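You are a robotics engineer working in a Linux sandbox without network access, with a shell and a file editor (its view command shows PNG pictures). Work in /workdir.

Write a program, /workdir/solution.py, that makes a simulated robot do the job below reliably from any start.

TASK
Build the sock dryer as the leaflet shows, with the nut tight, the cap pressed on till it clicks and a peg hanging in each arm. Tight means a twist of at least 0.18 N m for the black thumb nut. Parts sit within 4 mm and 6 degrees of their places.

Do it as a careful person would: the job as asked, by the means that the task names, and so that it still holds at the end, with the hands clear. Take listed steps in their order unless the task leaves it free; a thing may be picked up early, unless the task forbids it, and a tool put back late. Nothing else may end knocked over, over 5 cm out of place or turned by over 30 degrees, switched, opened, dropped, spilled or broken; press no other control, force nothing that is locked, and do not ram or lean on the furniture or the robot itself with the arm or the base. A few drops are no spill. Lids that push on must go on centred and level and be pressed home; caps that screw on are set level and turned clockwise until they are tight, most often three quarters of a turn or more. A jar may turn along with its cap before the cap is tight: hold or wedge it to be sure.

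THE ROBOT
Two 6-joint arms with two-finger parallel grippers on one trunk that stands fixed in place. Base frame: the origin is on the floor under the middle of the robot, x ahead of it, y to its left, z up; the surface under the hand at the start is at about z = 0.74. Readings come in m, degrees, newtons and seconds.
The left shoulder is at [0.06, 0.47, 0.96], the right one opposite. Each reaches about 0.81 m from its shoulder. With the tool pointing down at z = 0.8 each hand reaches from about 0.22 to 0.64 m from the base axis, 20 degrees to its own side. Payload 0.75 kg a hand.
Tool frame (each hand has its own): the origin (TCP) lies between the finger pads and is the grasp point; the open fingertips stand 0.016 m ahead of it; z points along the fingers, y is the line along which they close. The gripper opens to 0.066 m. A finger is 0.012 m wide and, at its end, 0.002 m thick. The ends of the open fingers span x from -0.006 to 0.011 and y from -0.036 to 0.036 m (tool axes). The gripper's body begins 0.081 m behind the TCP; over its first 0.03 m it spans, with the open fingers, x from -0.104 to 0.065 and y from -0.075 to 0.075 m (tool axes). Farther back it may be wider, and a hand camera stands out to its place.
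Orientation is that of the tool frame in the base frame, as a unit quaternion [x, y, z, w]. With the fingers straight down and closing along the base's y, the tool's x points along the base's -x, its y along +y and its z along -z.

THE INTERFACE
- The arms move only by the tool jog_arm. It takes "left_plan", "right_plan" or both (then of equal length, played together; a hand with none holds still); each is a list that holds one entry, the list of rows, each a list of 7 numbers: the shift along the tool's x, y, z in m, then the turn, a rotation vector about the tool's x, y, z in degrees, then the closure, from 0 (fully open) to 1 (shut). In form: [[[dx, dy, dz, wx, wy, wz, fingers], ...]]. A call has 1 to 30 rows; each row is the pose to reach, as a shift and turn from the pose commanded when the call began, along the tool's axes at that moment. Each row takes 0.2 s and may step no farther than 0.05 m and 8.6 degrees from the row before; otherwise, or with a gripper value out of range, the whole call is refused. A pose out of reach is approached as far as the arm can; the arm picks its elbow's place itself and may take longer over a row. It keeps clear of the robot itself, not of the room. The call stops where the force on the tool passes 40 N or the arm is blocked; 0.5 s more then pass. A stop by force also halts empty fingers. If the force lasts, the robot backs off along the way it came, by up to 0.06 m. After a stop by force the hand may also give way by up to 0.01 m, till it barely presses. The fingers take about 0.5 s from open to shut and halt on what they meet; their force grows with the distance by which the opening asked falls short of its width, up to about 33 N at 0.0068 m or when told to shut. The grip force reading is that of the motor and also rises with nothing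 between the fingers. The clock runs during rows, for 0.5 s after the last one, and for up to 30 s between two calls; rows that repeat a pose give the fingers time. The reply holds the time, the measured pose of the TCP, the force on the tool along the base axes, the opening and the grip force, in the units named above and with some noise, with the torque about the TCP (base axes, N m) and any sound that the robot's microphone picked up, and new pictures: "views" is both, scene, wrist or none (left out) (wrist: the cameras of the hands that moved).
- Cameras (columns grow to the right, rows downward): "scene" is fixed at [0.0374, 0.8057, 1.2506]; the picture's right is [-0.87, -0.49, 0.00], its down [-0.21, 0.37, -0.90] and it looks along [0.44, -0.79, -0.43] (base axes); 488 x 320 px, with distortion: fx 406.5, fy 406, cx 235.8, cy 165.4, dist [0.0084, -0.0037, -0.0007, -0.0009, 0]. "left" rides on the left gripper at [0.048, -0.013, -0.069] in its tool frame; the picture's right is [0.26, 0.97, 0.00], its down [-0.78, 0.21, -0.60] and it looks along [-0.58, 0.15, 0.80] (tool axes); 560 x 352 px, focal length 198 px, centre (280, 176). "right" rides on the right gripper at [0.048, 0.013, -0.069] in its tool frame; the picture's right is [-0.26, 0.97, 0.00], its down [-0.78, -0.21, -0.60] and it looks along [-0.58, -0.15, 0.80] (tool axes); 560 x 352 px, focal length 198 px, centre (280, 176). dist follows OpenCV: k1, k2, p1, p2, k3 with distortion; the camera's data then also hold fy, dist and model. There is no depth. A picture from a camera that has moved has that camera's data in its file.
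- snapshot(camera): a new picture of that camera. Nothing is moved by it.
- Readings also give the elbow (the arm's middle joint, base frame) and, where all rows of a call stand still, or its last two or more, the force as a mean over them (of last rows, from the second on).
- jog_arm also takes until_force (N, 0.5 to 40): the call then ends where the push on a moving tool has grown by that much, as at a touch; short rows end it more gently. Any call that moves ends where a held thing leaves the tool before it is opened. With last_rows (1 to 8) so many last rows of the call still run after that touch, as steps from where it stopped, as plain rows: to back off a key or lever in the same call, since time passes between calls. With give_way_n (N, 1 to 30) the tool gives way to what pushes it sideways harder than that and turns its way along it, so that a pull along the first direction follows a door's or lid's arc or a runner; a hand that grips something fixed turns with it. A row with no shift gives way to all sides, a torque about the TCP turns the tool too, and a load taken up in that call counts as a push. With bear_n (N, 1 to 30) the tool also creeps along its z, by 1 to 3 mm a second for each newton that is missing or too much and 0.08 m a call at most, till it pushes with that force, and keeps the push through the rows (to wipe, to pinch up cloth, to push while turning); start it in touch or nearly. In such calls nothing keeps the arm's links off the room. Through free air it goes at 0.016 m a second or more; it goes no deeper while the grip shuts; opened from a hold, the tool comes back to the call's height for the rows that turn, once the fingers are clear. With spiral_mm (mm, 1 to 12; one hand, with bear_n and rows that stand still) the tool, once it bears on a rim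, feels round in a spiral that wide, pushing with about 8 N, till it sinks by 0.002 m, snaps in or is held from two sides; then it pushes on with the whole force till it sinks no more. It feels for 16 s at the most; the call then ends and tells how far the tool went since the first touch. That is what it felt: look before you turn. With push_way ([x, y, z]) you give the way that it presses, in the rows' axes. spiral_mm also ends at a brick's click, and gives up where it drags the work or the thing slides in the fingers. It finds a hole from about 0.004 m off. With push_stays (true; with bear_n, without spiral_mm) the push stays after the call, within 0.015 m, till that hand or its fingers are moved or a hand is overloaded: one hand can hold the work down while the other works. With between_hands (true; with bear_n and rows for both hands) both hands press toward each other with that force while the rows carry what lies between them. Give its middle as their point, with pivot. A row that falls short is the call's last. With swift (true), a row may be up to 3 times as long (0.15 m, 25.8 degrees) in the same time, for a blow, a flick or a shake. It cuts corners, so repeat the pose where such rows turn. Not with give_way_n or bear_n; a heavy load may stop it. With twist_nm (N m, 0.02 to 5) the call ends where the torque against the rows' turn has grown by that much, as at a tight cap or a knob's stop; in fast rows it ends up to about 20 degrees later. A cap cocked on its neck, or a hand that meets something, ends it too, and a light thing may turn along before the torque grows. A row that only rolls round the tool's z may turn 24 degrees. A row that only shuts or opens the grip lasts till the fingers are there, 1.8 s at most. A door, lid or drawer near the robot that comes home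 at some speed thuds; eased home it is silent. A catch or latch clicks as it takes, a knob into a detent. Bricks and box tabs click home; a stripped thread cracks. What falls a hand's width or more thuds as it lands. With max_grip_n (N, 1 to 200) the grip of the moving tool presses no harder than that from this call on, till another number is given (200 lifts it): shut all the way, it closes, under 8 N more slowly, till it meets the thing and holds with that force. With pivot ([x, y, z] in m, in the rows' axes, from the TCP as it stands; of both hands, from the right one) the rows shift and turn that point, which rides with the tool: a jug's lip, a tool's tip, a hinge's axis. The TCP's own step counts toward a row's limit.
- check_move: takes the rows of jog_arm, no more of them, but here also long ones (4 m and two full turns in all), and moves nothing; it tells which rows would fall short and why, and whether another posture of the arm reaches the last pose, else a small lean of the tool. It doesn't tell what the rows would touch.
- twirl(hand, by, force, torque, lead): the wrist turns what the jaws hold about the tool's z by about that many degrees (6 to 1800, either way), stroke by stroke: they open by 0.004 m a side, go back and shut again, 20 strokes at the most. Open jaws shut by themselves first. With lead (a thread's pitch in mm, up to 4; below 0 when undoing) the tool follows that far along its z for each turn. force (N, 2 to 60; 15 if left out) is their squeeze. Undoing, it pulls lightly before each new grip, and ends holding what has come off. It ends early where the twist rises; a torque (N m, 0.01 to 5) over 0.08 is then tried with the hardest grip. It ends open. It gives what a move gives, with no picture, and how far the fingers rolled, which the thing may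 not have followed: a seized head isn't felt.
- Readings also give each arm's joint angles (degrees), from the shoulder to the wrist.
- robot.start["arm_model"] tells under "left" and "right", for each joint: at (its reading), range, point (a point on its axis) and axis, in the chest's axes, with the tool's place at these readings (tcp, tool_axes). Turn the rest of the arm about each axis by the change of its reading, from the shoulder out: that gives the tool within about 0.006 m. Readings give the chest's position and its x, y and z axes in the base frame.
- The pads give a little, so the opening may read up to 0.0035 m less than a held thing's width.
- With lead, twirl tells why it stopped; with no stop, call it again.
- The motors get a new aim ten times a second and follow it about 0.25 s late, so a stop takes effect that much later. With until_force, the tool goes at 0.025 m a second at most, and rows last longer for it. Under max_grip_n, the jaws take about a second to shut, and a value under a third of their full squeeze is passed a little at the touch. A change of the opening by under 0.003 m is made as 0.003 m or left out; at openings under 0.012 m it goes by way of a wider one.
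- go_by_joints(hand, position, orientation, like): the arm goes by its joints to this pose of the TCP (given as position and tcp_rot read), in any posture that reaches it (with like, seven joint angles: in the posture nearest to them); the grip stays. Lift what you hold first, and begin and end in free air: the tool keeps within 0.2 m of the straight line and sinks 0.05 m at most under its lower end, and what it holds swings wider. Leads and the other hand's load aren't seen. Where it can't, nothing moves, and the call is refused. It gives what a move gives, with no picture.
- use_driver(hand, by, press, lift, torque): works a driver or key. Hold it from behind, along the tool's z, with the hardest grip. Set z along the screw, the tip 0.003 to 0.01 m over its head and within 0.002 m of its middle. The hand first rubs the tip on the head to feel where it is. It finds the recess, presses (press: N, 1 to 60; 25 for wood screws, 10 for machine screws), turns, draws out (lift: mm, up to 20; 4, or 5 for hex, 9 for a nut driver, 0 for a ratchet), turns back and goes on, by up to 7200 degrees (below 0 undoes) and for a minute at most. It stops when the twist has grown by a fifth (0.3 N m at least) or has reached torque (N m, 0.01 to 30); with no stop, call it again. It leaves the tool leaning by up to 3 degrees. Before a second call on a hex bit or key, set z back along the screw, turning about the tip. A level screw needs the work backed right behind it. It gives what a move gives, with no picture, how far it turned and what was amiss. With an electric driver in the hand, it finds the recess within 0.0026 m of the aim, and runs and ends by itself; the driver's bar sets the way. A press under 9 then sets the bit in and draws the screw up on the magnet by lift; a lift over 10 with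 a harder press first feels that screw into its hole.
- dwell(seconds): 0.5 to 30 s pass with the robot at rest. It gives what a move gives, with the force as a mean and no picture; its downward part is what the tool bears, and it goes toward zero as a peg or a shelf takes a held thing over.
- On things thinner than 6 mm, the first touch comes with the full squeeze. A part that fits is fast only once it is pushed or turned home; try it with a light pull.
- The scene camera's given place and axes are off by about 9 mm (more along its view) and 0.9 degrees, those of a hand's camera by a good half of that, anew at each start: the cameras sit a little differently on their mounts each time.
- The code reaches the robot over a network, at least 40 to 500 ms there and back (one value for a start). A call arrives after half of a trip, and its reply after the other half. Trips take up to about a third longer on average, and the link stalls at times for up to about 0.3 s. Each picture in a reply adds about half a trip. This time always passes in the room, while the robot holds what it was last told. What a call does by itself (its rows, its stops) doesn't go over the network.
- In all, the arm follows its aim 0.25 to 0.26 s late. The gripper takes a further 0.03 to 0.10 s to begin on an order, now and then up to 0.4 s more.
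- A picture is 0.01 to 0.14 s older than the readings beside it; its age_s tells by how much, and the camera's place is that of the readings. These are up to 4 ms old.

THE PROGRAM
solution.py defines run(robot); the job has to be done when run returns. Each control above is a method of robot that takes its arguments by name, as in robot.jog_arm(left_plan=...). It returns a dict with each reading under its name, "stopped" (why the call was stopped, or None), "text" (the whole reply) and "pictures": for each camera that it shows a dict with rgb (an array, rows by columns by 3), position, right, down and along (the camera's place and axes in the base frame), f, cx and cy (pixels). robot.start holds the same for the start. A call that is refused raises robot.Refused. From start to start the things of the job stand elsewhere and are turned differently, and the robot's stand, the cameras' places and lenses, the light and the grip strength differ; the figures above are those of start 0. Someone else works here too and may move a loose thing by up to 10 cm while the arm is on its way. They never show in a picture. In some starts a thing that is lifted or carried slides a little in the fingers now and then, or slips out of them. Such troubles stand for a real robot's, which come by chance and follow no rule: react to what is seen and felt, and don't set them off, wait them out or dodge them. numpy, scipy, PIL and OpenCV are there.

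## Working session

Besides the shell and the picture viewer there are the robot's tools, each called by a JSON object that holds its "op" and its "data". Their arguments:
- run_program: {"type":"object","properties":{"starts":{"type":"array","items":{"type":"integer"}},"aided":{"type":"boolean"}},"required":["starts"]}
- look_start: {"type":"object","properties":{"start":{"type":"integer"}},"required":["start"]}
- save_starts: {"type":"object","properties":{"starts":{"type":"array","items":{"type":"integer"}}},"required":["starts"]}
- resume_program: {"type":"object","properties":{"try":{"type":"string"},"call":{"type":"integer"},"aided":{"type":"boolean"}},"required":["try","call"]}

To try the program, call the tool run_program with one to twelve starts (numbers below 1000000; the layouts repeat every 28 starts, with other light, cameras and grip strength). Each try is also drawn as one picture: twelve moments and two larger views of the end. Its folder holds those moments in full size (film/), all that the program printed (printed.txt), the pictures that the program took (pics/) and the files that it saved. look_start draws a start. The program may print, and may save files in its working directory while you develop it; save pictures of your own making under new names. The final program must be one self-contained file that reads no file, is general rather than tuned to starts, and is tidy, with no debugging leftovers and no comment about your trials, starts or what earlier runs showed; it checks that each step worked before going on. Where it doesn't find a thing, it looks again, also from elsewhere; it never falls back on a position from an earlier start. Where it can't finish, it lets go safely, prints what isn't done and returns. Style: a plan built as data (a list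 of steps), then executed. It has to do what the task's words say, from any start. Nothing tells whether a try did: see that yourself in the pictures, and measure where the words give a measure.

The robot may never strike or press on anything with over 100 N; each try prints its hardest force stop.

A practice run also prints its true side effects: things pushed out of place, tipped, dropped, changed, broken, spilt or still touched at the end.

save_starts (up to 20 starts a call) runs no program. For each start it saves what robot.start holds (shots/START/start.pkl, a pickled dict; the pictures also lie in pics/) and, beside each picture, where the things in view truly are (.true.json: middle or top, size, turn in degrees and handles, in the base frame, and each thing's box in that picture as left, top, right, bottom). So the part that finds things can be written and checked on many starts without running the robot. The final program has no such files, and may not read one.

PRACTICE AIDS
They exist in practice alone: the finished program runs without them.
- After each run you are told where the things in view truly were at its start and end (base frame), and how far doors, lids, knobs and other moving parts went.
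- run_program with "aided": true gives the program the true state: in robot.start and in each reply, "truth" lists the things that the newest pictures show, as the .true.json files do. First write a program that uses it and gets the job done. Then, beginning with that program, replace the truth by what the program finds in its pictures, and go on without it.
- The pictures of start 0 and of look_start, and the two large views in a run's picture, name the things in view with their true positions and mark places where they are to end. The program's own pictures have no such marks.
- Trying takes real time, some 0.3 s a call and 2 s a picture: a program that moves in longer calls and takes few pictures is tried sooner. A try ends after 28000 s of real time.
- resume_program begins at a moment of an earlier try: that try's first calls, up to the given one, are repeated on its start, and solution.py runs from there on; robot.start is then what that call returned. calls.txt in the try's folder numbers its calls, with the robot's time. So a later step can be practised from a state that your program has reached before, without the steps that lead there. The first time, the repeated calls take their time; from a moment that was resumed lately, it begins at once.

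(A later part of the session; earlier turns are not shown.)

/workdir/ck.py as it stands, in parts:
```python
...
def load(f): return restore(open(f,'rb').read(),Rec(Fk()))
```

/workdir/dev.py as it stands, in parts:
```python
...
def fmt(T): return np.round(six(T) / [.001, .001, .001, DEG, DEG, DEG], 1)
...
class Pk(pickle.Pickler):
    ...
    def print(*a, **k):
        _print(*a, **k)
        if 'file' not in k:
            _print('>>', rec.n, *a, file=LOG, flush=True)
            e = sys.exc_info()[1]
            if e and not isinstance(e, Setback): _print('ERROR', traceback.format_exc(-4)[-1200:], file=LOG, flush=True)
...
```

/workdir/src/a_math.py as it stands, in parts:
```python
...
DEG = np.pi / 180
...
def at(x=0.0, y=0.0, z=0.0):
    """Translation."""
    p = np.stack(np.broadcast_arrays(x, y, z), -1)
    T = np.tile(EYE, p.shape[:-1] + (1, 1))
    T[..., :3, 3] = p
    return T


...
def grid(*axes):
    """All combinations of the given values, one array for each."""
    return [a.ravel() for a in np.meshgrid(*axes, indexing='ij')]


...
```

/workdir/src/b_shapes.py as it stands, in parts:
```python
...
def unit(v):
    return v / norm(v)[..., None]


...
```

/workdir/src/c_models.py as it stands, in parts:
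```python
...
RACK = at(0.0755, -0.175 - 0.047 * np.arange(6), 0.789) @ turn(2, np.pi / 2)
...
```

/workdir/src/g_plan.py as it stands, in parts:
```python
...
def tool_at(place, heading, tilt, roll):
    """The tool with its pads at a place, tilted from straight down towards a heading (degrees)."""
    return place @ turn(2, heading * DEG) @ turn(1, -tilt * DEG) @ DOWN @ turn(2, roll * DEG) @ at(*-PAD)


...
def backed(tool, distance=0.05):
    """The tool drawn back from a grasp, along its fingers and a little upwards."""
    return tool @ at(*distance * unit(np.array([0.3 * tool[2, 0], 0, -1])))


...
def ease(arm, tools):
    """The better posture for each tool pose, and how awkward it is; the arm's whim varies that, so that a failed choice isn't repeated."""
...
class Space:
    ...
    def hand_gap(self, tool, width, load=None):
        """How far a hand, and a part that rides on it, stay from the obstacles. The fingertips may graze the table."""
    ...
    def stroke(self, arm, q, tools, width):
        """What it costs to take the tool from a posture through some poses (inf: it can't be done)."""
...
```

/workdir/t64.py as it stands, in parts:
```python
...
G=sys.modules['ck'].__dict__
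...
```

```bash
cd /workdir; cat t64.py; sed -n 1,330p src/g_plan.py
```

```text
from off import *
G=sys.modules['ck'].__dict__
Fk.start=pickle.load(open('shots/0/start.pkl','rb'))
def world(x,y,upto):
    b=Builder(Rec(Fk())); b.board=Thing('board',at(x,y)); b.stand=Thing('mast',EYE,b.board)
    for a in b.arms: a.q=b.posture(a,*HOME)
    b.loose=[Thing('peg', T,b.board) for T in RACK]
    for step in PLAN[1:upto]:
        if step.action is Builder.tighten: continue
        b.placed[step.name]=Thing(step.kind,step.seat if step.kind!='nut' else at(z=NUT_SEAT),b.placed.get(step.base,b.stand))
        if step.kind=='peg': b.loose.pop(0)
    return b
def level(b,part,step):
    c=Chooser(b.space(),b.arms,part.kind,b.placed.get(step.base,b.stand).T@step.seat,step.depth+HOVER)
    for lv,f in enumerate((lambda:c.from_table(b.space(),[part]),lambda:c.from_table(b.space(),[part],daring=True),lambda:c.from_table(b.space(brushed=set(b.things())-{part}),[part],daring=True))):
        if f(): return str(lv)
    return '-'
if __name__=='__main__':
  G['say']=lambda *a:None
  kind=sys.argv[1]; i=dict(nut=12,cap=14)[kind]
  for mx,my in eval(sys.argv[2]):
    print(kind,mx,my)
    for nx in (.11,.118,.126,.14,.155):
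      out=[]
      for ny in (-.05,-.1,-.14,-.176,-.22,-.28,-.34,-.4,-.45):
        b=world(mx,my,i); part=Thing(kind,b.layout@at(nx,ny,(.757 if kind=='nut' else .759)-.009*(nx>.135))); b.loose.append(part)
        out.append(level(b,part,PLAN[i]))
      print(nx,*out,flush=True)


# ---------------------------------------------------------------- planning

EITHER_WAY = np.r_[ROUND, ROUND @ turn(0, np.pi)]
SYMMETRY = dict(dish=ROUND, sleeve=EITHER_WAY, hub=ROUND[::6], arm=ROUND[:1], disc=EITHER_WAY, nut=ROUND, cap=ROUND, peg=ROUND[::18])
HANDOVER_COST, STOPOVER_COST = 3, 20
PICK_LIFT, RELEASE_ROOM = 0.06, 0.009
RING_WIDTH, TENON_WIDTH, HEAD_WIDTH = 0.0264, 0.008, 0.022
ALOFT = at(z=2)
JOINT_SPREAD = np.array([0.6, 0.5, 0.7, 1, 1, 1])
Pick = namedtuple('Pick', 'part arm q aim grasp width opening')


def tool_at(place, heading, tilt, roll):
    """The tool with its pads at a place, tilted from straight down towards a heading (degrees)."""
    return place @ turn(2, heading * DEG) @ turn(1, -tilt * DEG) @ DOWN @ turn(2, roll * DEG) @ at(*-PAD)


def opening(width, room=0.016):
    return np.minimum(width + room, OPEN)


def backed(tool, distance=0.05):
    """The tool drawn back from a grasp, along its fingers and a little upwards."""
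    return tool @ at(*distance * unit(np.array([0.3 * tool[2, 0], 0, -1])))


@cache
def grasps(kind):
    """The ways to hold a part: the tool's pose in the part's frame, the width held, and a cost."""
    def family(width, cost, xs, zs, headings, tilts, frame=EYE):
        x, z, heading, tilt, roll = grid(xs, zs, headings, tilts, [0, 180])
        return tool_at(at(x, 0, z) @ frame, heading, tilt, roll), np.full(len(x), width), cost(x, z, abs(tilt)) + 0 * x

    upper, every = np.arange(0, 91, 10), np.arange(0, 181, 10)
    if kind == 'arm':
        sets = [family(0.0092, lambda x, z, tilt: 12 * (x + 0.04) + tilt / 150, [-0.04, -0.02, 0, 0.015], [0.01], [0], np.arange(-165, 181, 15)),
                family(RING_WIDTH, lambda x, z, tilt: 2, [RING], [0.012], [135, 155, 180, 205, 225], np.arange(15, 76, 15)),
                *[family(0.0129, lambda x, z, tilt: 10 * (x + 0.04) + 100 * rise + tilt / 150, xs, [0.0096], [0], np.arange(-60, 61, 15),
                         turn(0, side * DEG) @ at(z=rise)) for side in (90, -90) for xs, rise in (([-0.025, -0.005, 0.015], 0), ([RING], 0.009))],
                *[family(TENON_WIDTH, lambda x, z, tilt: 3 + tilt / 150, [TENON], [-0.009], [90], np.arange(-45, 46, 15),
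                         turn(0, side * DEG) @ at(z=0.001)) for side in (90, -90)]]
    elif kind == 'peg':
        sets = [family(HEAD_WIDTH, lambda x, z, tilt: tilt / 200, [0], [0.027], np.arange(0, 180, 30), np.arange(0, 106, 15)),
                family(0.0132, lambda x, z, tilt: 0.5, [0], [0.0095], [0, 90], np.arange(75, 136, 15)),
                family(0.0072, lambda x, z, tilt: 0.5, [0], [0.001], [0], np.arange(60, 136, 15))]
    else:
        width, middle, heights, headings, tilts = dict(
            dish=(0.0254, 0.008, [0.008, 0.014], [0], every), sleeve=(0.026, 0, [-0.01, 0, 0.008, 0.014], [0], upper),
            hub=(0.058, 0, [0, 0.006], [0, 15, 30, 45], every), disc=(0.0542, 0, [0.0015, 0.003, 0.0045], [0], upper),
            nut=(0.0312, 0.003, [0.003, 0.005], [0], every), cap=(0.017, -0.002, [-0.002, 0.001], [0], every))[kind]
        sets = [family(width, lambda x, z, tilt: abs(z - middle) / np.ptp(SHAPES[kind].corners[:, 2]) * 2 + tilt / 200, [0], heights, headings, tilts)]
    tools, widths, costs = map(np.concatenate, zip(*sets))
    part = Space(EYE, [Thing(kind, ALOFT).points()])
    clear = [part.hand_gap(ALOFT @ tool, width + 0.006) > 0.001 and part.hand_gap(ALOFT @ tool @ at(z=-0.015), opening(width)) > 0.002
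             for tool, width in zip(tools, widths)]
    return tools[clear], widths[clear], costs[clear]


def cheapest(bounds, price, patience=10 ** 6):
    """The cheapest choice, given what each costs at least and a function that gives a choice's cost and result."""
    best = np.inf, None
    for index in zip(*np.unravel_index(np.argsort(bounds, axis=None)[:patience], np.shape(bounds))):
        if not bounds[index] < best[0] - 0.1:
            break
        best = min(best, price(*index), key=lambda choice: choice[0])
    return best


def shortest(lengths):
    """The shortest way from the first node of a graph to the second, or None."""
    before, way = dijkstra(lengths, indices=1, return_predecessors=True)[1], [0]
    while way[-1] >= 0 and way[-1] != 1:
        way.append(before[way[-1]])
    return way if way[-1] == 1 else None


def ease(arm, tools):
    """The better posture for each tool pose, and how awkward it is; the arm's whim varies that, so that a failed choice isn't repeated."""
    q = np.nan_to_num(arm.postures(tools))
    margin = (np.minimum(q - LOW, HIGH - q) * [1, 4, 1, 1, 1, 1]).min(-1)
    cost = (2 * ramp(q[..., 2], 55 * DEG, 22 * DEG) ** 2 + 2 * ramp(abs(q[..., 4]), 28 * DEG, 8 * DEG) + ramp(margin, 25 * DEG, 5 * DEG)
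            + 0.1 * abs(q[..., 3]) + 0.03 * abs(q[..., 5]) + np.sin(4 * q + arm.whim[0]) @ arm.whim[1])
    over_table = (tools[..., 2, :3] @ PALM.corners.T).min(-1) + tools[..., 2, 3] > TABLE
    cost = np.where((margin > 5 * DEG) & (q[..., 2] > 22 * DEG) & (abs(q[..., 4]) > 8 * DEG) & over_table, cost, np.inf)
    return np.where((cost[0] <= cost[1])[..., None], q[0], q[1]), cost.min(0)


class Space:
    """Obstacles as points over the table."""

    def __init__(self, layout, points):
        self.layout, self.to_board, self.points = layout, inv(layout), np.concatenate(points).astype(np.float32)
        self.tall = self.points[self.points[:, 2] > 0.8][::3]

    def plus(self, *points):
        return Space(self.layout, [self.points, *points])

    def without(self, thing):
        return Space(self.layout, [self.points[depth_in(thing.solids(), self.points).max(1) < -0.001]])

    def hand_gap(self, tool, width, load=None):
        """How far a hand, and a part that rides on it, stay from the obstacles. The fingertips may graze the table."""
        local = carry(inv(tool).astype(np.float32), self.points)
        local = local[(abs(local - np.float32([-0.01, 0, -0.07])) < np.float32([0.14, 0.14, 0.2])).all(1)]
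        gaps = [PALM.distance(local) - 0.003, FINGER.distance(np.c_[local[:, 0], abs(local[:, 1]) - width / 2, local[:, 2]])]
        tips = FINGER.corners + [0, width / 2, -0.003]
        corners = [tips, tips * [1, -1, 1], PALM.corners * 1.03]
        if load:
            gaps.append(load.shape.distance(carry(inv(load.local), local)))
            corners.append(carry(load.local, load.shape.corners))
        corners = carry(self.to_board @ tool, np.concatenate(corners))
        return min(*gaps, corners[:, 1].min() - SIDE_WALL, (corners[:, 2] - np.where(over_board(*corners.T[:2]) > -0.004, BOARD, TABLE)).min())

    def gap(self, arm, path, width, load=None, enough=0.0):
        """The least gap of hand and forearm along a path; ends early under enough."""
        least = ROOM
        for _, fore, tool in zip(*arm.frames(np.atleast_2d(path))):
            local = carry(inv(fore), self.tall)
            local[:, 0] -= np.clip(local[:, 0], 0, FOREARM)
            to_wall = carry(self.to_board @ fore, np.array([[0, 0, 0], [FOREARM, 0, 0]]))[:, 1].min() - SIDE_WALL
            least = min(least, self.hand_gap(tool, width, load), norm(local).min(initial=to_wall) - 0.05)
            if least < enough:
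                break
        return least

    def stroke(self, arm, q, tools, width):
        """What it costs to take the tool from a posture through some poses (inf: it can't be done)."""
        line = [arm.tool(q)]
        if self.hand_gap(line[0], width) < 0.001:
            return np.inf
        for T in tools:
            line += list(blend(line[-1], T, int(apart(line[-1], T)[0] / 0.015) + 1))
        costs = ease(arm, np.array(line))[1]
        if costs.max() == np.inf or (path := arm.trace(line, q)) is None:
            return np.inf
        gap = self.gap(arm, path, width, enough=0.001)
        return costs.max() - costs[0] + 1.5 * ramp(gap, 0.007, 0.001) ** 2 if gap >= 0.001 else np.inf

    def stopovers(self, arm, q):
        """Postures by which an arm may get away from a tight one: back, away from the mast, towards the shoulder, and up."""
        tool, stops = arm.tool(q), [q]
        ways = [backed(tool, 1)[:3, 3] - tool[:3, 3]] + [unit(way * [1, 1, 0]) for way in (tool[:3, 3] - self.layout[:3, 3], arm.shoulder[:3, 3] - tool[:3, 3])]
        for way, distance in product(ways, (0.07, 0.15)):
            if (path := arm.trace(blend(tool, at(*way * distance) @ tool, 6), q)) is not None:
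                stops.append(path[-1])
        return stops[1:] + [stop - [0, lift * DEG, 0, 0, 0, 0] for stop, lift in [(q, 8), *product(stops, [20])]]

    def route(self, arm, goal):
        """Postures that lead the arm to a goal, with its load over the table and as much room round it as can be had."""
        ends = [self.gap(arm, q, arm.width, arm.held, -1) - 0.002 for q in (arm.q, goal)]
        limits = (max(0.2, self.layout[0, 3] - 0.2), self.layout[0, 3] + 0.08) if arm.held else (0.2, 1)
        front, back = min(limits[0], arm.place[0], arm.tool(goal)[0, 3]) - 0.01, max(limits[1], arm.place[0], arm.tool(goal)[0, 3]) + 0.02

        @cache
        def free(a, b, room):
            path = arm.between([stops[a], stops[b]], 0.015)
            tools = arm.tool(path)
            near = [ends[k] + 0.25 * np.maximum(apart(tools, arm.tool(stops[k]))[0] - 0.03, 0) for k in (0, 1)]
            needs = np.minimum(np.minimum(*near), room)
            return (front < tools[:, 0, 3].min() and tools[:, 0, 3].max() < back
                    and all(self.gap(arm, path[i], arm.width, arm.held) >= needs[i] for i in RANDOM.permutation(len(path))))

        stops, seeds = [arm.q, goal], [arm.q, goal, *arm.trail, *self.stopovers(arm, arm.q), *self.stopovers(arm, goal)]
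        samples = seeds[2:] + [arm.q + (goal - arm.q) * RANDOM.random() + RANDOM.normal(size=6) * spread * JOINT_SPREAD - [0, 0.2, 0, 0, 0, 0]
                               for spread in np.linspace(0.1, 0.7, 70)]
        for room in (0.02, 0.012, 0.007):
            stops += [q for q in np.clip(samples, LOW + [0.1, 0.1, 0.4, 0.1, 0.1, 0.1], HIGH - 0.02)
                      if front < arm.tool(q)[0, 3] < back and self.gap(arm, q, arm.width, arm.held) > min(room, min(ends) + 0.008)]
            lengths = norm((np.array(stops)[:, None] - stops) * [1, 1, 1, 0.4, 0.4, 0.2]) + 0.1
            while (way := shortest(lengths)):
                blocked = next((pair for pair in zip(way, way[1:]) if not free(*sorted(pair), room)), None)
                if not blocked:
                    return [stops[i] for i in way[1:]]
                lengths[blocked] = lengths[blocked[::-1]] = np.inf
            samples = RANDOM.choice(seeds, 50) + RANDOM.normal(size=(50, 6)) * 0.2 * JOINT_SPREAD
        raise Blocked(f'no free way for the {arm.side} arm')


class Reach:
    """For each grasp (rows), the best of some tool poses (columns) for an arm to come to, open at and rise from."""

    def __init__(self, space, arm, tools, extra_costs, openings, lift, can_shut=lambda k, tool, width: True):
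        self.space, self.arm, self.tools, self.lift, self.can_shut = space, arm, tools, lift, can_shut
        self.q, costs = ease(arm, tools)
        self.costs, self.openings = costs + extra_costs, np.broadcast_to(openings, costs.shape)
        self.bounds, self.known = self.costs.min(1), {}

    def best(self, k):
        if k not in self.known:
            self.known[k] = cheapest(self.costs[k], partial(self.price, k))
        return self.known[k]

    def price(self, k, s):
        q, tool = self.q[k, s], self.tools[k, s]
        cost = self.costs[k, s] + self.space.stroke(self.arm, q, [backed(tool)], self.openings[k, s])
        if cost == np.inf or not self.can_shut(k, tool, self.openings[k, s]):
            return np.inf, s
        return cost + self.space.stroke(self.arm, q, [at(z=self.lift) @ tool], self.openings[k, s]), s


def hand_points(tool, width):
    return np.concatenate([thing.points()[::2 if thing.kind == 'palm' else 1] for thing in hand_at(tool, width)])


def passing_cost(first, first_width, second, second_width):
    """How well two hands get along on one part (inf: they would touch)."""
    gap = ROOM
    for a, a_width, b, b_width in ((first, first_width, second, second_width), (second, second_width, first, first_width)):
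        if gap > 0.003:
            space = Space(EYE, [hand_points(ALOFT @ a, a_width)])
            gap = min(gap, *[space.hand_gap(ALOFT @ b @ at(z=-back), width) for back, width in ((0, b_width), (0, opening(b_width)), (0.025, opening(b_width)))])
    return HANDOVER_COST + 1.5 * ramp(gap, 0.012, 0.003) + ramp(first[:3, 2] @ second[:3, 2], 0, 0.8) if gap > 0.003 else np.inf


class Chooser:
    """Chooses the hands and grasps that bring a part to its seat, which it enters from some height (lift) above."""

    def __init__(self, space, arms, kind, seat, lift):
        self.space, self.arms, self.kind, self.lift = space, arms, kind, lift
        self.tools, self.widths, self.costs = grasps(kind)
        self.turns = SYMMETRY[kind][::max(1, len(SYMMETRY[kind]) // 12)]
        # A peg may face any way, and be let go a little above its seat.
        variants = np.concatenate([at(z=z) @ ROUND[::2] for z in (0, 0.006, 0.014, 0.02, 0.025)]) if kind == 'peg' else SYMMETRY[kind]
        self.goals, self.goal_costs = seat @ variants, 40 * variants[:, 2, 3]
        self.ends = {arm: self.reach_goals(arm, self.tools, self.widths) for arm in arms}

    def reach_goals(self, arm, tools, widths):
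        return Reach(self.space, arm, self.goals @ tools[:, None], self.goal_costs, opening(widths[:, None], RELEASE_ROOM), self.lift)

    def reach_part(self, space, arm, part, daring):
        """A long part that lies flat may be taken askew: it turns as the fingers shut. Daring picks vary more and leave less room."""
        lies = self.kind == 'arm' or abs(part.T[2, 2]) < 0.9
        turns, rest = np.arange(len(SYMMETRY[self.kind])), space.without(part)
        index, skew = grid(turns[::3 if lies and len(turns) > 6 else 1], [0, -15, 15, -30, 30] if lies and self.kind != 'hub' else [0])
        sway, lean, room = EYE, 0.0, 0.011 if self.kind == 'peg' else 0.016
        if daring:
            index, skew, room = RANDOM.choice(index, 400), RANDOM.uniform(-55, 55, 400) * skew.any(), RANDOM.uniform(0.007, 0.016, 400)
            sway = about(PAD, pose(RANDOM.uniform([-0.004, 0, -0.004, 0, -0.17, 0], [0.004, 0, 0.001, 0, 0.17, 0], (400, 6))))
            lean = RANDOM.uniform(-15, 15, 400) * (RANDOM.random(400) < 0.7) * (self.kind != 'arm')
        holds = SYMMETRY[self.kind][index] @ self.tools[:, None] @ sway
        tools = about((part.T @ holds @ [*PAD, 1])[..., :3], turn(2, skew * DEG)) @ part.T @ holds @ about(PAD, turn(0, lean * DEG))
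        holds = np.where((self.widths == RING_WIDTH)[:, None, None, None], inv(part.T) @ tools, holds)
        widths = self.widths[:, None]
        most_skew = np.select([widths == HEAD_WIDTH, np.isin(widths, (RING_WIDTH, TENON_WIDTH))], [5, 15], 90 * (abs(tools[..., 2, 1]) < 0.5))
        costs = np.where(abs(skew) > most_skew, np.inf, abs(skew) / 12 + abs(lean) / 8)
        return holds, Reach(space, arm, tools, costs, opening(widths, room + 0.0007 * abs(skew)), PICK_LIFT,
                            lambda k, tool, wide: all(rest.hand_gap(tool, width) > 0.001 for width in np.arange(self.widths[k], wide, 0.007)))

    def end(self, arm, k):
        return self.ends[arm].best(k)[0] + self.costs[k]

    def least_end(self, arm):
        return cheapest(self.ends[arm].bounds + self.costs, lambda k: (self.end(arm, k), k))[0]

    def onward(self, arm, grasp, width, passes):
        """Cost and choice of the other hand's grasp, for a part to be passed on once or twice."""
        tools = self.turns[None] @ self.tools[:, None]
        facing = HANDOVER_COST + ramp(tools[..., :3, 2] @ grasp[:3, 2], 0, 0.8)
        facing[norm(tools[..., :3, 3] - 0.02 * tools[..., :3, 2] - grasp[:3, 3] + 0.02 * grasp[:3, 2]) < 0.03] = np.inf
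        if passes == 1:
            rest, bounds = lambda k, s: self.end(arm.other, k), self.ends[arm.other].bounds + self.costs
        else:
            rest = lambda k, s: self.onward(arm.other, tools[k, s], self.widths[k], 1)[0] + self.costs[k] / 2
            bounds = self.costs / 2 + HANDOVER_COST + self.least_end(arm) + 0.5

        def price(k, s):
            if passes == 1 and rest(k, s) == np.inf:
                return np.inf, None
            cost = passing_cost(grasp, width, tools[k, s], self.widths[k])
            return cost + (rest(k, s) if cost < np.inf else 0), (tools[k, s], self.widths[k])
        return cheapest(facing + bounds[:, None], price, 12 if passes == 2 else 10 ** 6)

    def from_table(self, space, parts, daring=False):
        """The best pick among some parts, or None. As a last resort a part is picked only to be set down elsewhere."""
        starts = [(part, arm, *self.reach_part(space, arm, part, daring)) for part in parts for arm in self.arms]
        bounds = [[reach.bounds + rest for rest in (self.ends[arm].bounds + self.costs, self.costs / 2 + HANDOVER_COST + self.least_end(arm.other) + 0.5,
                                                    self.costs / 2 + 2 * HANDOVER_COST + self.least_end(arm) + 1, self.costs + STOPOVER_COST)]
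                  for _, arm, _, reach in starts]

        def price(i, passes, k):
            part, arm, holds, reach = starts[i]
            cost, s = reach.best(k)
            if cost == np.inf:
                return cost, None
            if passes in (1, 2):
                cost += self.onward(arm, self.tools[k], self.widths[k], passes)[0] + self.costs[k] / 2
            else:
                cost += self.costs[k] + STOPOVER_COST if passes else self.end(arm, k)
            return cost, Pick(part, arm, reach.q[k, s], inv(part.T) @ reach.tools[k, s], holds[k, s], self.widths[k], reach.openings[k, s])
        return cheapest(np.array(bounds), price)[1]

    def from_hand(self, arm):
        """What to do with a held part: no passes with posture and goal, or some with the next grasp and width; or None."""
        def price(passes):
            if passes:
                cost, choice = self.onward(arm, inv(arm.held.local), arm.grip, passes)
                return cost, (passes, choice)
            reach = self.reach_goals(arm, inv(arm.held.local)[None], np.array([arm.grip]))
            cost, s = reach.best(0)
            return cost, (0, (reach.q[0, s], self.goals[s]))
        return cheapest(np.arange(3) * (HANDOVER_COST + 1.0), price)[1]


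def meeting(space, giver, grasp, width):
    """Postures at which one hand offers its part and the other takes it with a grasp, low over the table and with the cameras looking down."""
    count, taker = 8000, giver.other
    poses = space.layout @ at(*RANDOM.uniform([-0.19, -0.25, 0.84], [0, 0.3, 1.1], (count, 3)).T)
    poses[:, :3, :3] = Rotation.random(count, random_state=RANDOM).as_matrix()
    tools = poses @ inv(giver.held.local), poses @ grasp
    (first, first_cost), (second, second_cost) = ease(giver, tools[0]), ease(taker, tools[1])
    costs = first_cost + second_cost + 4 * poses[:, 2, 3] + (tools[0] @ giver.mount)[:, 2, 2] / 2 + (tools[1] @ taker.mount)[:, 2, 2]

    def price(i):
        cost = costs[i]
        for arm, q, wide in ((giver, first[i], giver.grip), (taker, second[i], width)):
            if min(space.gap(arm, q, OPEN, arm.held), arm.tool(q)[0, 3] - 0.2) < 0.022:
                return np.inf, None
            cost += space.stroke(arm, q, [arm.tool(q) @ at(z=-0.06)], OPEN)
        forearms = [carry(arm.frames(q)[1], np.linspace([0, 0, 0], [FOREARM, 0, 0], 8)) for arm, q in ((giver, first[i]), (taker, second[i]))]
        return cost if norm(forearms[0][:, None] - forearms[1]).min() > 0.16 else np.inf, (first[i], second[i])
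    return cheapest(costs, price)[1]


def spare_place(space, arm):
    """A posture at which the hand holds its part just over a free bit of the board, upright and in both hands' reach if it can; or None."""
    count = 8000
    x, y, heading, tilt, roll = RANDOM.uniform([-0.15, -0.38, 0, 0, 0], [0.08, 0.38, 360, 55, 360], (count, 5)).T
    tools = tool_at(space.layout @ at(x, y), heading, tilt, roll)
```

```bash
cd /workdir; cat src/c_models.py; cat src/h_work.py; cat off.py; cat runs/036_start166/printed.txt | tail -30
```

```text
# ---------------------------------------------------------------- the parts and the gripper

TABLE, BOARD = 0.740, 0.749
BOARD_SPAN, TABLE_EDGE, SIDE_WALL = (-0.195, 0.1345, -0.44, 0.4395), -0.24, -0.705
BASE_RADIUS, BASE_TOP, HEXAGON_TOP, MAST_TOP = 0.071, 0.761, 0.926, 0.971
SOCKET, TENON, RING = 0.020, -0.051, 0.041
RACK = at(0.0755, -0.175 - 0.047 * np.arange(6), 0.789) @ turn(2, np.pi / 2)


def leaflet_edge(y):
    """How far behind the mast the leaflet may begin."""
    return 0.17 + 1.2 * np.maximum(y + 0.1, 0)


def make_parts():
    """Board, rim and mast have their origin under the mast, the parts at their middle."""
    board = Shape(0.008).box(*BOARD_SPAN, TABLE, BOARD, rims=(False, True), sides=False)
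    board.skin = []
    for x in (0.0161, 0.0681):
        board.box(x - 0.004, x + 0.004, 0.1554, 0.4245, BOARD, 0.7696, rims=(False, True))
    board.box(0.0582, 0.0922, -0.4352, -0.1502, 0.7995, 0.8065)
    for y in (-0.4352, -0.158):
        board.box(0.0582, 0.0922, y, y + 0.0078, BOARD, 0.7995, rims=(False, False))

    rim = Shape(0.008).box(*BOARD_SPAN, TABLE, BOARD, rims=(False, True), sides=False).hole(ring(BASE_RADIUS, BASE_TOP, 60)[::-1])

    mast = Shape(0.004).post(BASE_RADIUS, BOARD, BASE_TOP, 60, rims=(False, True)).post(0.0068, 0.769, 0.924, 6, rims=(False, False))
    mast.loft(ring(BASE_RADIUS, BASE_TOP, 12), ring(0.01, 0.769, 12), rims=(False, False), sides=False)
    mast.post(0.0039, 0.928, MAST_TOP, 12, rims=(False, True))

    dish = Shape(0.003, 'teal').loft(ring(0.0395, -0.021, 60), ring(0.046, -0.0011, 60), solid=False).hole(ring(0.0427, -0.0011, 60))
    dish.post(0.0395, -0.021, -0.0164, 60, rims=(False, False), sides=False).hole(ring(0.0394, -0.0164, 60))
    for a in np.arange(12) * 30 * DEG:
        wall = [carry(turn(2, a), oblong(r - 0.003, r - 0.001, -0.26 * r, 0.26 * r, z)) for r, z in ((0.0415, -0.0164), (0.045, -0.0011))]
        dish.loft(*wall, rims=(False, False), sides=False)
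    dish.post(0.0127, -0.0164, 0.021, rims=(False, True)).hole(ring(0.007, 0.021, 24)).hole(ring(0.007, -0.021, 24), -1)

    sleeve = Shape(0.003, 'white').post(0.013, -0.021, 0.021).hole(ring(0.007, 0.021, 24)).hole(ring(0.007, -0.021, 24), -1)

    hub = Shape(0.003, 'teal').post(0.029, -0.0117, 0.0117, 48)
    hub.hole(ring(0.0069, 0.0117, 6, start=30 * DEG)).hole(ring(0.0069, -0.0117, 6, start=30 * DEG), -1)
    for a in np.arange(6) * 60 * DEG:
        hub.hole(carry(turn(2, a), oblong(SOCKET - 0.0045, SOCKET + 0.0045, -0.0045, 0.0045, 0.0117)))
    for radius in (SOCKET - 0.0042, SOCKET + 0.0046):
        hub.hole(ring(radius, -0.0117), -1, ABSENT)

    arm = Shape(0.003, 'white').box(-0.055, 0.03, -0.0046, 0.0046, 0.0031, 0.016).box(-0.055, -0.047, -0.0043, 0.0043, -0.0145, 0.0031)
    arm.post(0.0132, 0.0031, 0.016, x=RING).hole(ring(0.0074, 0.016, 24, RING)).hole(ring(0.0074, 0.0031, 24, RING), -1)

    disc = Shape(0.003, 'yellow').post(0.0271, -0.0047, 0.0047, 48).hole(ring(0.0042, 0.0047, 16)).hole(ring(0.0042, -0.0047, 16), -1)

    nut = Shape(0.003, 'black').post(0.0156, -0.0018, 0.008).post(0.0075, -0.008, -0.0018, rims=(True, False)).hole(ring(0.004, 0.008, 16))

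    cap = Shape(0.003, 'teal').post(0.0085, -0.010, 0.004, rims=(True, False)).loft(ring(0.0085, 0.004), ring(0.005, 0.01), rims=(False, True))

    peg = Shape(0.003, 'pink').post(0.011, 0.018, 0.0287).post(0.0066, 0.009, 0.018, rims=(True, False))
    peg.box(-0.0054, 0.0054, -0.0036, 0.0036, -0.018, 0.009, rims=(False, False))
    peg.loft(oblong(-0.0038, 0.0038, -0.0036, 0.0036, -0.03), oblong(-0.0054, 0.0054, -0.0036, 0.0036, -0.018), rims=(True, False))

    return dict(board=board.done(), rim=rim.done(), mast=mast.done(), dish=dish.done([(0, 0.008)]), sleeve=sleeve.done([(0, 0.008)]),
                hub=hub.done([(0, 0.008)]), arm=arm.done([(RING, 0.008)]), disc=disc.done([(0, 0.005)]),
                nut=nut.done([(0, 0.005)]), cap=cap.done(), peg=peg.done())


def make_hand():
    """One finger (its inner face at y = 0) and the gripper's body, in the tool frame."""
    tip, waist = oblong(-0.001, 0.011, 0, 0.002, 0.016), oblong(-0.013, 0.025, 0.004, 0.021, -0.04)
    bulge, root = oblong(-0.016, 0.034, 0.004, 0.026, -0.05), oblong(-0.018, 0.034, 0.005, 0.027, -0.063)
    finger = Shape(0.02).loft(waist, tip).loft(bulge, waist).loft(root, bulge).box(-0.018, 0.025, 0.005, 0.027, -0.081, -0.063)
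    body = Shape(0.02).box(-0.026, 0.03, -0.075, 0.075, -0.124, -0.081).box(-0.032, 0.032, -0.032, 0.032, -0.225, -0.124)
    body.box(-0.104, -0.026, -0.024, 0.024, -0.14, -0.094).box(0.03, 0.065, -0.025, 0.025, -0.09, -0.064)
    return dict(finger=finger.done(), palm=body.done())


def hand_at(tool, width):
    """Body and fingers of a gripper."""
    return [Thing('palm', tool)] + [Thing('finger', tool @ side @ at(0, width / 2)) for side in (EYE, np.diag([1.0, -1, 1, 1]))]


SHAPES = make_parts() | make_hand()
FINGER, PALM = SHAPES['finger'], SHAPES['palm']
OPEN, PAD = 0.066, np.array([0.005, 0, 0.011])


# ---------------------------------------------------------------- the workplace

COUNTS = dict(dish=1, hub=1, disc=1, arm=6, sleeve=2, nut=1, cap=1, peg=6)
HOME = (0.30, 0.35, 1.06, 0, 0, 0)
# Poses to look from, for the left hand: place, heading, tilt and roll. The right hand mirrors them.
OVERVIEWS = [(0.33, 0.27, 1.06, 0, 0, 0), (0.40, 0.16, 1.06, -40, 10, 0), (0.42, 0.36, 1.06, -80, 25, 0),
             (0.50, 0.25, 1.06, -20, 20, -150), (0.42, 0.2, 1.06, 60, 10, 0)]
# Places on and round the board to look at from near by.
PATCHES = [(-0.13, 0.22), (-0.13, 0.42), (0.02, 0.45), (0.03, 0.3), (0.15, 0.35), (0.15, 0.2), (0.02, 0.17), (-0.05, 0.33),
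           (-0.12, -0.12), (-0.13, -0.35), (0.0, -0.38), (0.13, -0.38), (0.13, -0.2), (0.0, -0.18)]
OUTSKIRTS = [(-0.15, 0.05), (0.13, 0.05), (0.22, 0.25), (0.2, 0.48), (0.0, 0.55), (-0.17, 0.52),
             (-0.17, -0.5), (0.0, -0.52), (0.15, -0.48), (0.12, -0.06), (-0.15, -0.05)]
ENDS = [(-0.13, -0.38), (0.03, -0.42), (-0.13, 0.4), (0.05, 0.42)]
# A finger that reaches down behind the rack needs more room than its outline.
RACK_MARGIN = np.linspace((0.0985, -0.435, 0.8065), (0.0985, -0.15, 0.8065), 60)
STAND_PLAY = np.diag([0.0015, 0.0015, 1e-4, 1e-3, 1e-3, 1.5 * DEG])
BOARD_PLAY = np.diag([0.0007, 0.0007, 1e-5, 1e-5, 1e-5, 0.07 * DEG])
# How loosely parts sit: the point where they bear, millimetres and degrees.
SLACK = dict.fromkeys(COUNTS, (EYE, (0.3, 0.3, 0.8), (0.7, 0.7, 1))) | dict(
    hub=(EYE, (0.3, 0.3, 0.7), (0.5, 0.5, 2)), arm=(at(TENON, 0, -0.003), (0.4, 0.4, 0.7), (3, 2, 2)), peg=(at(z=0.018), (1, 1, 1), (3, 3, 20)))
# An arm may droop in its socket till it is clamped, and be pushed aside.
SWIVELS = about(np.array([TENON + 0.005, 0, 0]), turn(2, np.array([0, 0, 3, -3, 6, -6, 9, -9]) * DEG) @ turn(1, np.eye(8)[1] * 4 * DEG))


def keep_outs():
    """Walls before the leaflet and before the things at the table's end, in the board's frame."""
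    y, z = grid(np.arange(-0.6, -0.02, 0.01), np.arange(0, 0.26, 0.012))
    x, h = grid(np.arange(-0.22, 0.5, 0.012), np.arange(0, 0.16, 0.012))
    return np.r_[np.c_[leaflet_edge(y) + 0.25 * z, y, TABLE + z], np.c_[x, 0.62 + 0.2 * h, TABLE + h]]


def trunk():
    """The front and the top of the platform that the robot's arms stand on, with the room that they keep from it, and their feet."""
    y, way = grid(np.arange(-0.6, 0.601, 0.015), np.arange(-0.12, 0.11, 0.015))
    feet = [ring(0.07, z, 24, 0.06, side) for z in np.arange(0.86, 1.01, 0.015) for side in (-0.47, 0.47)]
    return np.concatenate([np.c_[0.17 - np.maximum(way, 0), y, 0.855 + np.minimum(way, 0)], *feet])


def resting_play(part):
    """A round part that stands upright has no heading to be found."""
    plain = len(SYMMETRY[part.kind]) >= len(ROUND) and abs(part.T[2, 2]) > 0.9999
    return spread(part, at(*part.place), (3, 3, 0.7), (0.2, 0.2, 0.1) if plain else (1.2, 1.2, 5))


def gripped_play(arm):
    return spread(arm.held, arm.T @ at(*PAD), (2.5, 0.8, 2.5), (1.5, 5, 1.5))


def seated_play(part):
    bearing, millimetres, degrees = SLACK[part.kind]
    return spread(part, part.T @ bearing, millimetres, degrees)


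class Workplace:
    """What is known of the table, and the means to look at it and to get about."""

    def __init__(self, robot):
        self.robot = robot
        self.arms = left, right = Arm(robot, 'left'), Arm(robot, 'right')
        left.other, right.other = right, left
        self.board = self.stand = self.first_layout = self.vanished = None
        self.loose, self.placed, self.setbacks = [], {}, 0

    @property
    def layout(self):
        return self.board.T

    def things(self):
        return [self.board, self.stand, *self.placed.values(), *self.loose]

    def missing(self, kind):
        return COUNTS[kind] - sum(thing.kind == kind for thing in self.things() + [arm.held for arm in self.arms if arm.held])

    def space(self, arm=None, brushed=()):
        """The obstacles; for an arm that moves now, the other arm is one too. Things that may be brushed count as a little smaller."""
        points = [thing.points(0.003 * (thing in brushed)) for thing in self.things()] + [carry(self.layout, keep_outs()), trunk()]
        points += [carry(self.layout, RACK_MARGIN)] * (not brushed)
        return Space(self.layout, points + ([arm.other.points(arm.other.q)] if arm else []))

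    def travel(self, arm, q):
        if q is None:
            raise Setback(f'the {arm.side} arm has no place to go')
        way = self.space(arm).route(arm, q) if self.stand else [q]
        arm.drift, arm.way_out, arm.trail, arm.bias = EYE, None, [arm.q, *way], np.clip(arm.bias, -0.4 * DEG, 0.4 * DEG)
        arm.go(way)
        if not arm.anchored:
            arm.command = None

    def travel_near(self, arm, q, tool):
        """Goes to a tool pose from which a straight way leads to a posture."""
        self.travel(arm, arm.line(q, [tool])[-1])

    def posture(self, arm, x, y, z, heading, tilt, roll):
        q, cost = ease(arm, tool_at(at(x, y * arm.way, z), heading * arm.way, tilt, roll * arm.way))
        return q if cost < np.inf else None

    def go_home(self, arm):
        home = self.posture(arm, *HOME)
        if abs(arm.q - home).max() > 8 * DEG:
            self.travel(arm, home)

    def park(self, arm):
        """Takes an arm out of the way; where it is hemmed in, the other one goes first."""
        try:
            self.go_home(arm)
        except Blocked:
            self.go_home(arm.other)
            self.go_home(arm)

    def open_up(self, arm):
        """Opens an empty hand as wide as there is room for, to clear its camera's view."""
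        if not arm.held and arm.width < OPEN - 0.003 and self.space(arm).hand_gap(arm.T, OPEN) > 0.004:
            arm.fingers(OPEN)

    def snap(self, *arms):
        arms[0].call('dwell', seconds=0.5)
        return [Picture(arm, self.robot.snapshot(camera=arm.side)['pictures'][arm.side]) for arm in arms]

    def view(self, arm, spot, distance, elevation, across=(), obstacles=()):
        """Moves a hand to where its camera sees a spot. Tells whether there is such a place."""
        blinds = self.things() + hand_at(arm.other.T, arm.other.width)
        q = viewpoint(self.space(arm).plus(*obstacles), arm, spot, blinds, distance, elevation, across)
        if q is not None:
            self.travel(arm, q)
            self.open_up(arm)
        return q is not None

    def tour(self, spots):
        """Pictures of places on the board, each from another side than the one before."""
        pictures = []
        for spot in carry(self.layout, np.array([(x, y, 0.77) for x, y in spots])):
            arm = self.arms[int(spot[1] < self.layout[1, 3])]
            self.park(arm.other)
            if self.view(arm, spot, 0.19, 70, [unit(picture.place - spot) for picture in pictures[-1:]]):
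                pictures += self.snap(arm)
        return pictures

    def sight(self, pictures, part=None, play=None, moves=None):
        """Fits new pictures to the known things, and board and dryer to the pictures; then a part, which may have made some moves."""
        holding = [picture for picture in pictures if picture.arm.held]
        for picture in holding:
            picture.arm.held.ride(picture)
        self.board.home, self.stand.home = self.board.local, self.stand.local
        marks = [thing for thing in self.things() if thing is not part]
        free = {self.board: BOARD_PLAY, self.stand: STAND_PLAY} | {thing: seated_play(thing) for thing in self.placed.values() if thing is not part}
        found = fit(pictures, marks, free, (4, 3, 2, 1.5, 1), 2 * CAMERA_PLAY, blinds=[part] * bool(part))
        for body, least in ((self.board, 0.52), (self.stand, 0.45)):
            counts = [found[thing] for thing in marks if (self.stand in thing.chain()) == (body is self.stand)]
            if rate(*counts) < least and sum(counts)[1] > 1.5:
                self.find_again(body, pictures)
                found = fit(pictures, marks, free, (3, 2, 1.5, 1), 2 * CAMERA_PLAY, blinds=[part] * bool(part))
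        for thing in free:
            if thing.kind == 'arm' and found[thing][1] > 0.5 and rate(found[thing]) < 0.6:
                seat, last, thing.local = thing.home, thing.local, thing.home
                pin(thing, pictures, marks + [part] * bool(part), free[thing], [inv(seat) @ last, *SWIVELS])
                thing.home = seat
        if part:
            for picture in holding:
                picture.home = picture.local
            pin(part, pictures, marks, play, strays(play, TWINS.get(part.kind, ())) if moves is None else moves)
            marks, free[part] = [*marks, part], play
        for thing, counts in fit(pictures, marks, free, (1.5, 1, 1)).items():
            thing.rating = rate(counts)
        calibrate(pictures)
        for picture in pictures:
            if abs(picture.arm.q - picture.q).max() < 0.5 * DEG:
                picture.arm.drift = picture.T @ inv(picture.arm.camera(picture.q)) @ picture.arm.drift
        for picture in holding:
            picture.arm.held.ride(picture.arm)

    def find_again(self, body, pictures):
        """Looks for board or stand round its last known pose; it is taken to have moved only if it fits much better there."""
        for thing in [*pictures, body, *self.placed.values()]:
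            thing.local = thing.home
        before, play = body.local, 2 * STAND_PLAY if body is self.stand else 4 * BOARD_PLAY
        moves = strays(play / 1.5)
        if body is self.stand:
            rims = np.r_[ring(BASE_RADIUS - 0.006, BASE_TOP), ring(BASE_RADIUS + 0.012, BOARD)]
            darkest = best_on_wood(pictures, body.T @ at(*grid(*[np.arange(-0.11, 0.111, 0.004)] * 2)), rims, np.repeat([-1, 1], 36))
            moves = np.r_[moves, inv(body.T) @ darkest @ moves[:24]]
        pin(body, pictures, self.things(), play, moves[:1])
        rating, body.local = body.rating, before
        pin(body, pictures, self.things(), play, moves)
        body.local = body.home = body.local if body.rating > rating + 0.15 else before

    def recentre(self):
        """Moves board and arms together, so that the shoulders come to lie where the drawing has them."""
        left, right = bases = [arm.shoulder @ pose(arm.errors[:6]) for arm in self.arms]
        back = at(SHOULDER[0]) @ turn(2, np.arctan2(*(left - right)[:2, 3])) @ at(*-(left + right)[:2, 3] / 2)
        self.board.local = back @ self.board.local
        for arm, base in zip(self.arms, bases):
            arm.errors[:6] = six(inv(arm.shoulder) @ back @ base)

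    def survey(self):
        """Finds the board, calibrates both arms on it and finds the parts."""
        pictures, self.stand = [], None
        for arm in self.arms:
            arm.go([arm.q - [0, 2 * max(0.01, 1.06 - arm.place[2]), 0, 0, 0, 0]])
        for arm in self.arms:
            self.park(arm.other)
            for view in OVERVIEWS:
                if (q := self.posture(arm, *view)) is not None:
                    self.travel(arm, q)
                    pictures += self.snap(arm)
        balance(pictures)
        self.board = Thing('board', find_board(pictures, at(0.5, -0.04), 0.2, 16))
        align(pictures, self.layout, 40)
        self.recentre()
        self.first_layout = self.layout
        self.stand, self.loose = Thing('mast', EYE, self.board), [Thing('peg', slot, self.board) for slot in RACK]
        pictures += self.tour(PATCHES)
        align(pictures, self.layout, 7)
        for _ in range(2):
            self.gather(pictures, COUNTS)
            fit(pictures, self.things(), {thing: LOOSE for thing in self.loose}, (1.5, 1, 1), 2 * CAMERA_PLAY)
            for picture in pictures:
                picture.arm.sightings.clear()
                fit([picture], self.things(), widths=(1, 1), play=3 * CAMERA_PLAY)
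            calibrate(pictures)

    def put_to_rest(self, part):
        """Takes a part that seems to stand nearly upright on the ground to do so exactly."""
        T = inv(self.layout) @ part.T
        lean = np.cross(T[:3, 2] * np.sign(T[2, 2]), [0, 0, 1])
        T = about(T[:3, 3], pose(np.r_[0, 0, 0, lean])) @ T
        feet = carry(T, part.shape.corners)
        gap = (feet[:, 2] - ground(feet)).min()
        if norm(lean) < 0.15 and abs(gap) < 0.007:
            part.local, part.home = at(z=-gap) @ T, None

    def gather(self, pictures, kinds):
        """Searches the pictures for the parts that are missing."""
        for picture in pictures:
            picture.view = picture.clear(self.things())
        for kind in filter(self.missing, kinds):
            volume = Volume(pictures, SHAPES[kind].colour, self.layout, np.array([-0.26, -0.62, TABLE - 0.002]), np.array([0.32, 0.6, 0.81]))
            for thing in self.things()[1:]:
                volume.erase(thing)
            self.loose += [part.ride(self.board) for part in search(kind, pictures, volume, self.things(), self.missing(kind))]

    def look_for(self, kind):
        """Looks for missing parts: round the place where one vanished, then, if none is at hand, all over."""
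        tours, pictures = [PATCHES, OUTSKIRTS], []
        if self.vanished:
            tours.insert(0, carry(inv(self.layout), self.vanished.place + ring(0.05, 0, 4))[:, :2])
        for spots in tours:
            if spots is tours[0] and self.vanished or not any(part.kind == kind for part in self.loose):
                new = self.tour(spots)
                for picture in new:
                    self.sight([picture])
                pictures += new
                self.gather(pictures, [kind])
        self.vanished = None
from ck import *
KIND={'peg dish':'dish','mast sleeve':'sleeve','dryer hub':'hub','dryer arm':'arm','hanging peg':'peg','clamp disc':'disc','black thumb nut':'nut','mast cap':'cap'}
def logged(run):
    run=glob.glob(f'runs/{run}')[0]
    if os.path.exists(run+'/log.pkl'): log,Fk.start=pickle.load(open(run+'/log.pkl','rb'))
    else:
        f=open(run+'/log.pk','rb'); Fk.start=pickle.load(f); log=[]
        with suppress(EOFError,pickle.UnpicklingError):
            while 1: log.append(pickle.load(f))
    return run,log
def pictures_of(b,log,lo,hi):
    out=[]
    for n,name,kw,r in log:
        if n>hi: break
        if 'left_position' in r and n>=lo-3:
            for a in b.arms: a.read(r)
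        if n>=lo:
            for c,p in r.get('pictures',{}).items():
                q=Picture(b.arms[c=='right'],{**p,'rgb':cv2.imdecode(p['rgb'],1)}); q.n=n; q.truth=r.get('truth',[]); out.append(q)
    return out
def truth_of(pictures):
    T=[]
    for p in pictures[::-1]:
        for t in p.truth:
            if not any(u['name']==t['name'] and norm(np.array(u['centre'])-t['centre'])<.006 for u in T): T.append(t)
    return T
def surveyed(run):
    run,log=logged(run); b=Builder(Rec(Fk())); n=pickle_n(run,'00'); P=pictures_of(b,log,1,n)
    first=P[:-14]
    b.layout=find_board(first); align(first,b.layout,40)
    b.board,b.stand=Thing('board',b.layout),Thing('mast',b.layout)
    b.loose=[Thing('peg', b.layout @ at(0.0755, -0.175 - 0.047 * k, 0.789) @ turn(2, np.pi / 2)) for k in range(6)]
    align(P,b.layout,7)
    return b,P
def pickle_n(run,k): return load(f'{run}/ck_{k}.pkl').robot.n
def shift_of(b,T):
    pegs=[t['centre'] for t in T if t['name']=='hanging peg']
    return b.layout[:3,3]-[pegs[0][0]-.076,max(p[1] for p in pegs)+.175,0]
def sheet(ims,cols,out='v/a.png'):
    ims=list(ims)+[0*ims[0]]*(-len(ims)%cols); cv2.imwrite(out,np.vstack([np.hstack(ims[i:i+cols]) for i in range(0,len(ims),cols)]))
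def crop(p,thing,things=(),half=70,sc=3):
    im=overlay(p,[thing],thing,sc); u=np.clip(p.project(thing.place[None])[0][0],half,p.size-half).astype(int)*sc
    return im[u[1]-half*sc:u[1]+half*sc,u[0]-half*sc:u[0]+half*sc]
_logs={}
def dump(run,name):
    if run not in _logs: _logs.clear(); _logs[run]=logged(run)
    d,log=_logs[run]; u=pickle.Unpickler(open(f'{d}/{name}.pkl','rb')); rec=Rec(Fk())
    u.persistent_load=lambda i: rec if i[0]=='robot' else SHAPES[i[1]] if i[0]=='shape' else globals()[i[1]]
    x,rec.n=u.load(); b=x[0]
    for a in b.arms: a.__dict__.setdefault('whim', np.zeros((2, 6))); a.__dict__.setdefault('anchored', True); a.__dict__.setdefault('gains', np.ones(3, np.float32))
    keep=[(a.q,a.width) for a in b.arms]; P=[]
    for n in x[-1]:
        p=pictures_of(b,log,*[n if name[0]=='s' else n[0]]*2)[0]; P.append(p)
        if name[0]=="g": p.local=n[1]
    for a,k in zip(b.arms,keep): a.q,a.width=k
    return (b,P,*x[1:-1])
arm 2: the arm has shifted in the hand
force draw: the right hand cannot hold the board
force draw: the right hand cannot hold the board
force draw: the right hand cannot hold the board
peg 1: the peg needs a new grip
peg 3: the peg needs a new grip
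DONE 3008
```

```bash
cd /workdir; export OMP_NUM_THREADS=1 OPENBLAS_NUM_THREADS=1; cat > t101.py <<'E'
from t64 import *
G['say']=lambda *a:None
b=load('runs/036_start166/ck_14.pkl')
arm=b.arms[1]; arm.whim=np.zeros((2,6))
print(fmt(b.layout))
first=(b.first_layout@RACK[0])[:3,3]
way=0.065*unit((arm.shoulder[:3,3]-first)*[1,1,0]); print(way)
space=b.space(arm)
ys=(RACK[1:, 1, 3] + RACK[:-1, 1, 3]) / 2
for name,(hs,ts) in dict(a=([90],np.arange(0,61,5)),b=([-90],np.arange(5,41,5))).items():
  y,h,tilt,roll=grid(ys,hs,ts,[0,180])
  tools = tool_at(space.layout @ at(RACK[0, 0, 3], y, 0.802), h, tilt, roll)
  q,c=ease(arm,tools); c2=ease(arm,at(*way)@tools)[1]
  for i in np.where(c<np.inf)[0]:
    print(name,round(y[i],3),tilt[i],roll[i],round(c[i],2),round(c2[i],2),round(space.hand_gap(tools[i],.06),4),round(space.stroke(arm,q[i],[backed(tools[i])],.06),2), np.round(q[i]/DEG))
E
python3 t101.py
```

```text
[590.8  22.8   0.   -0.    0.    0.3]
[-0.058 -0.03   0.   ]
```

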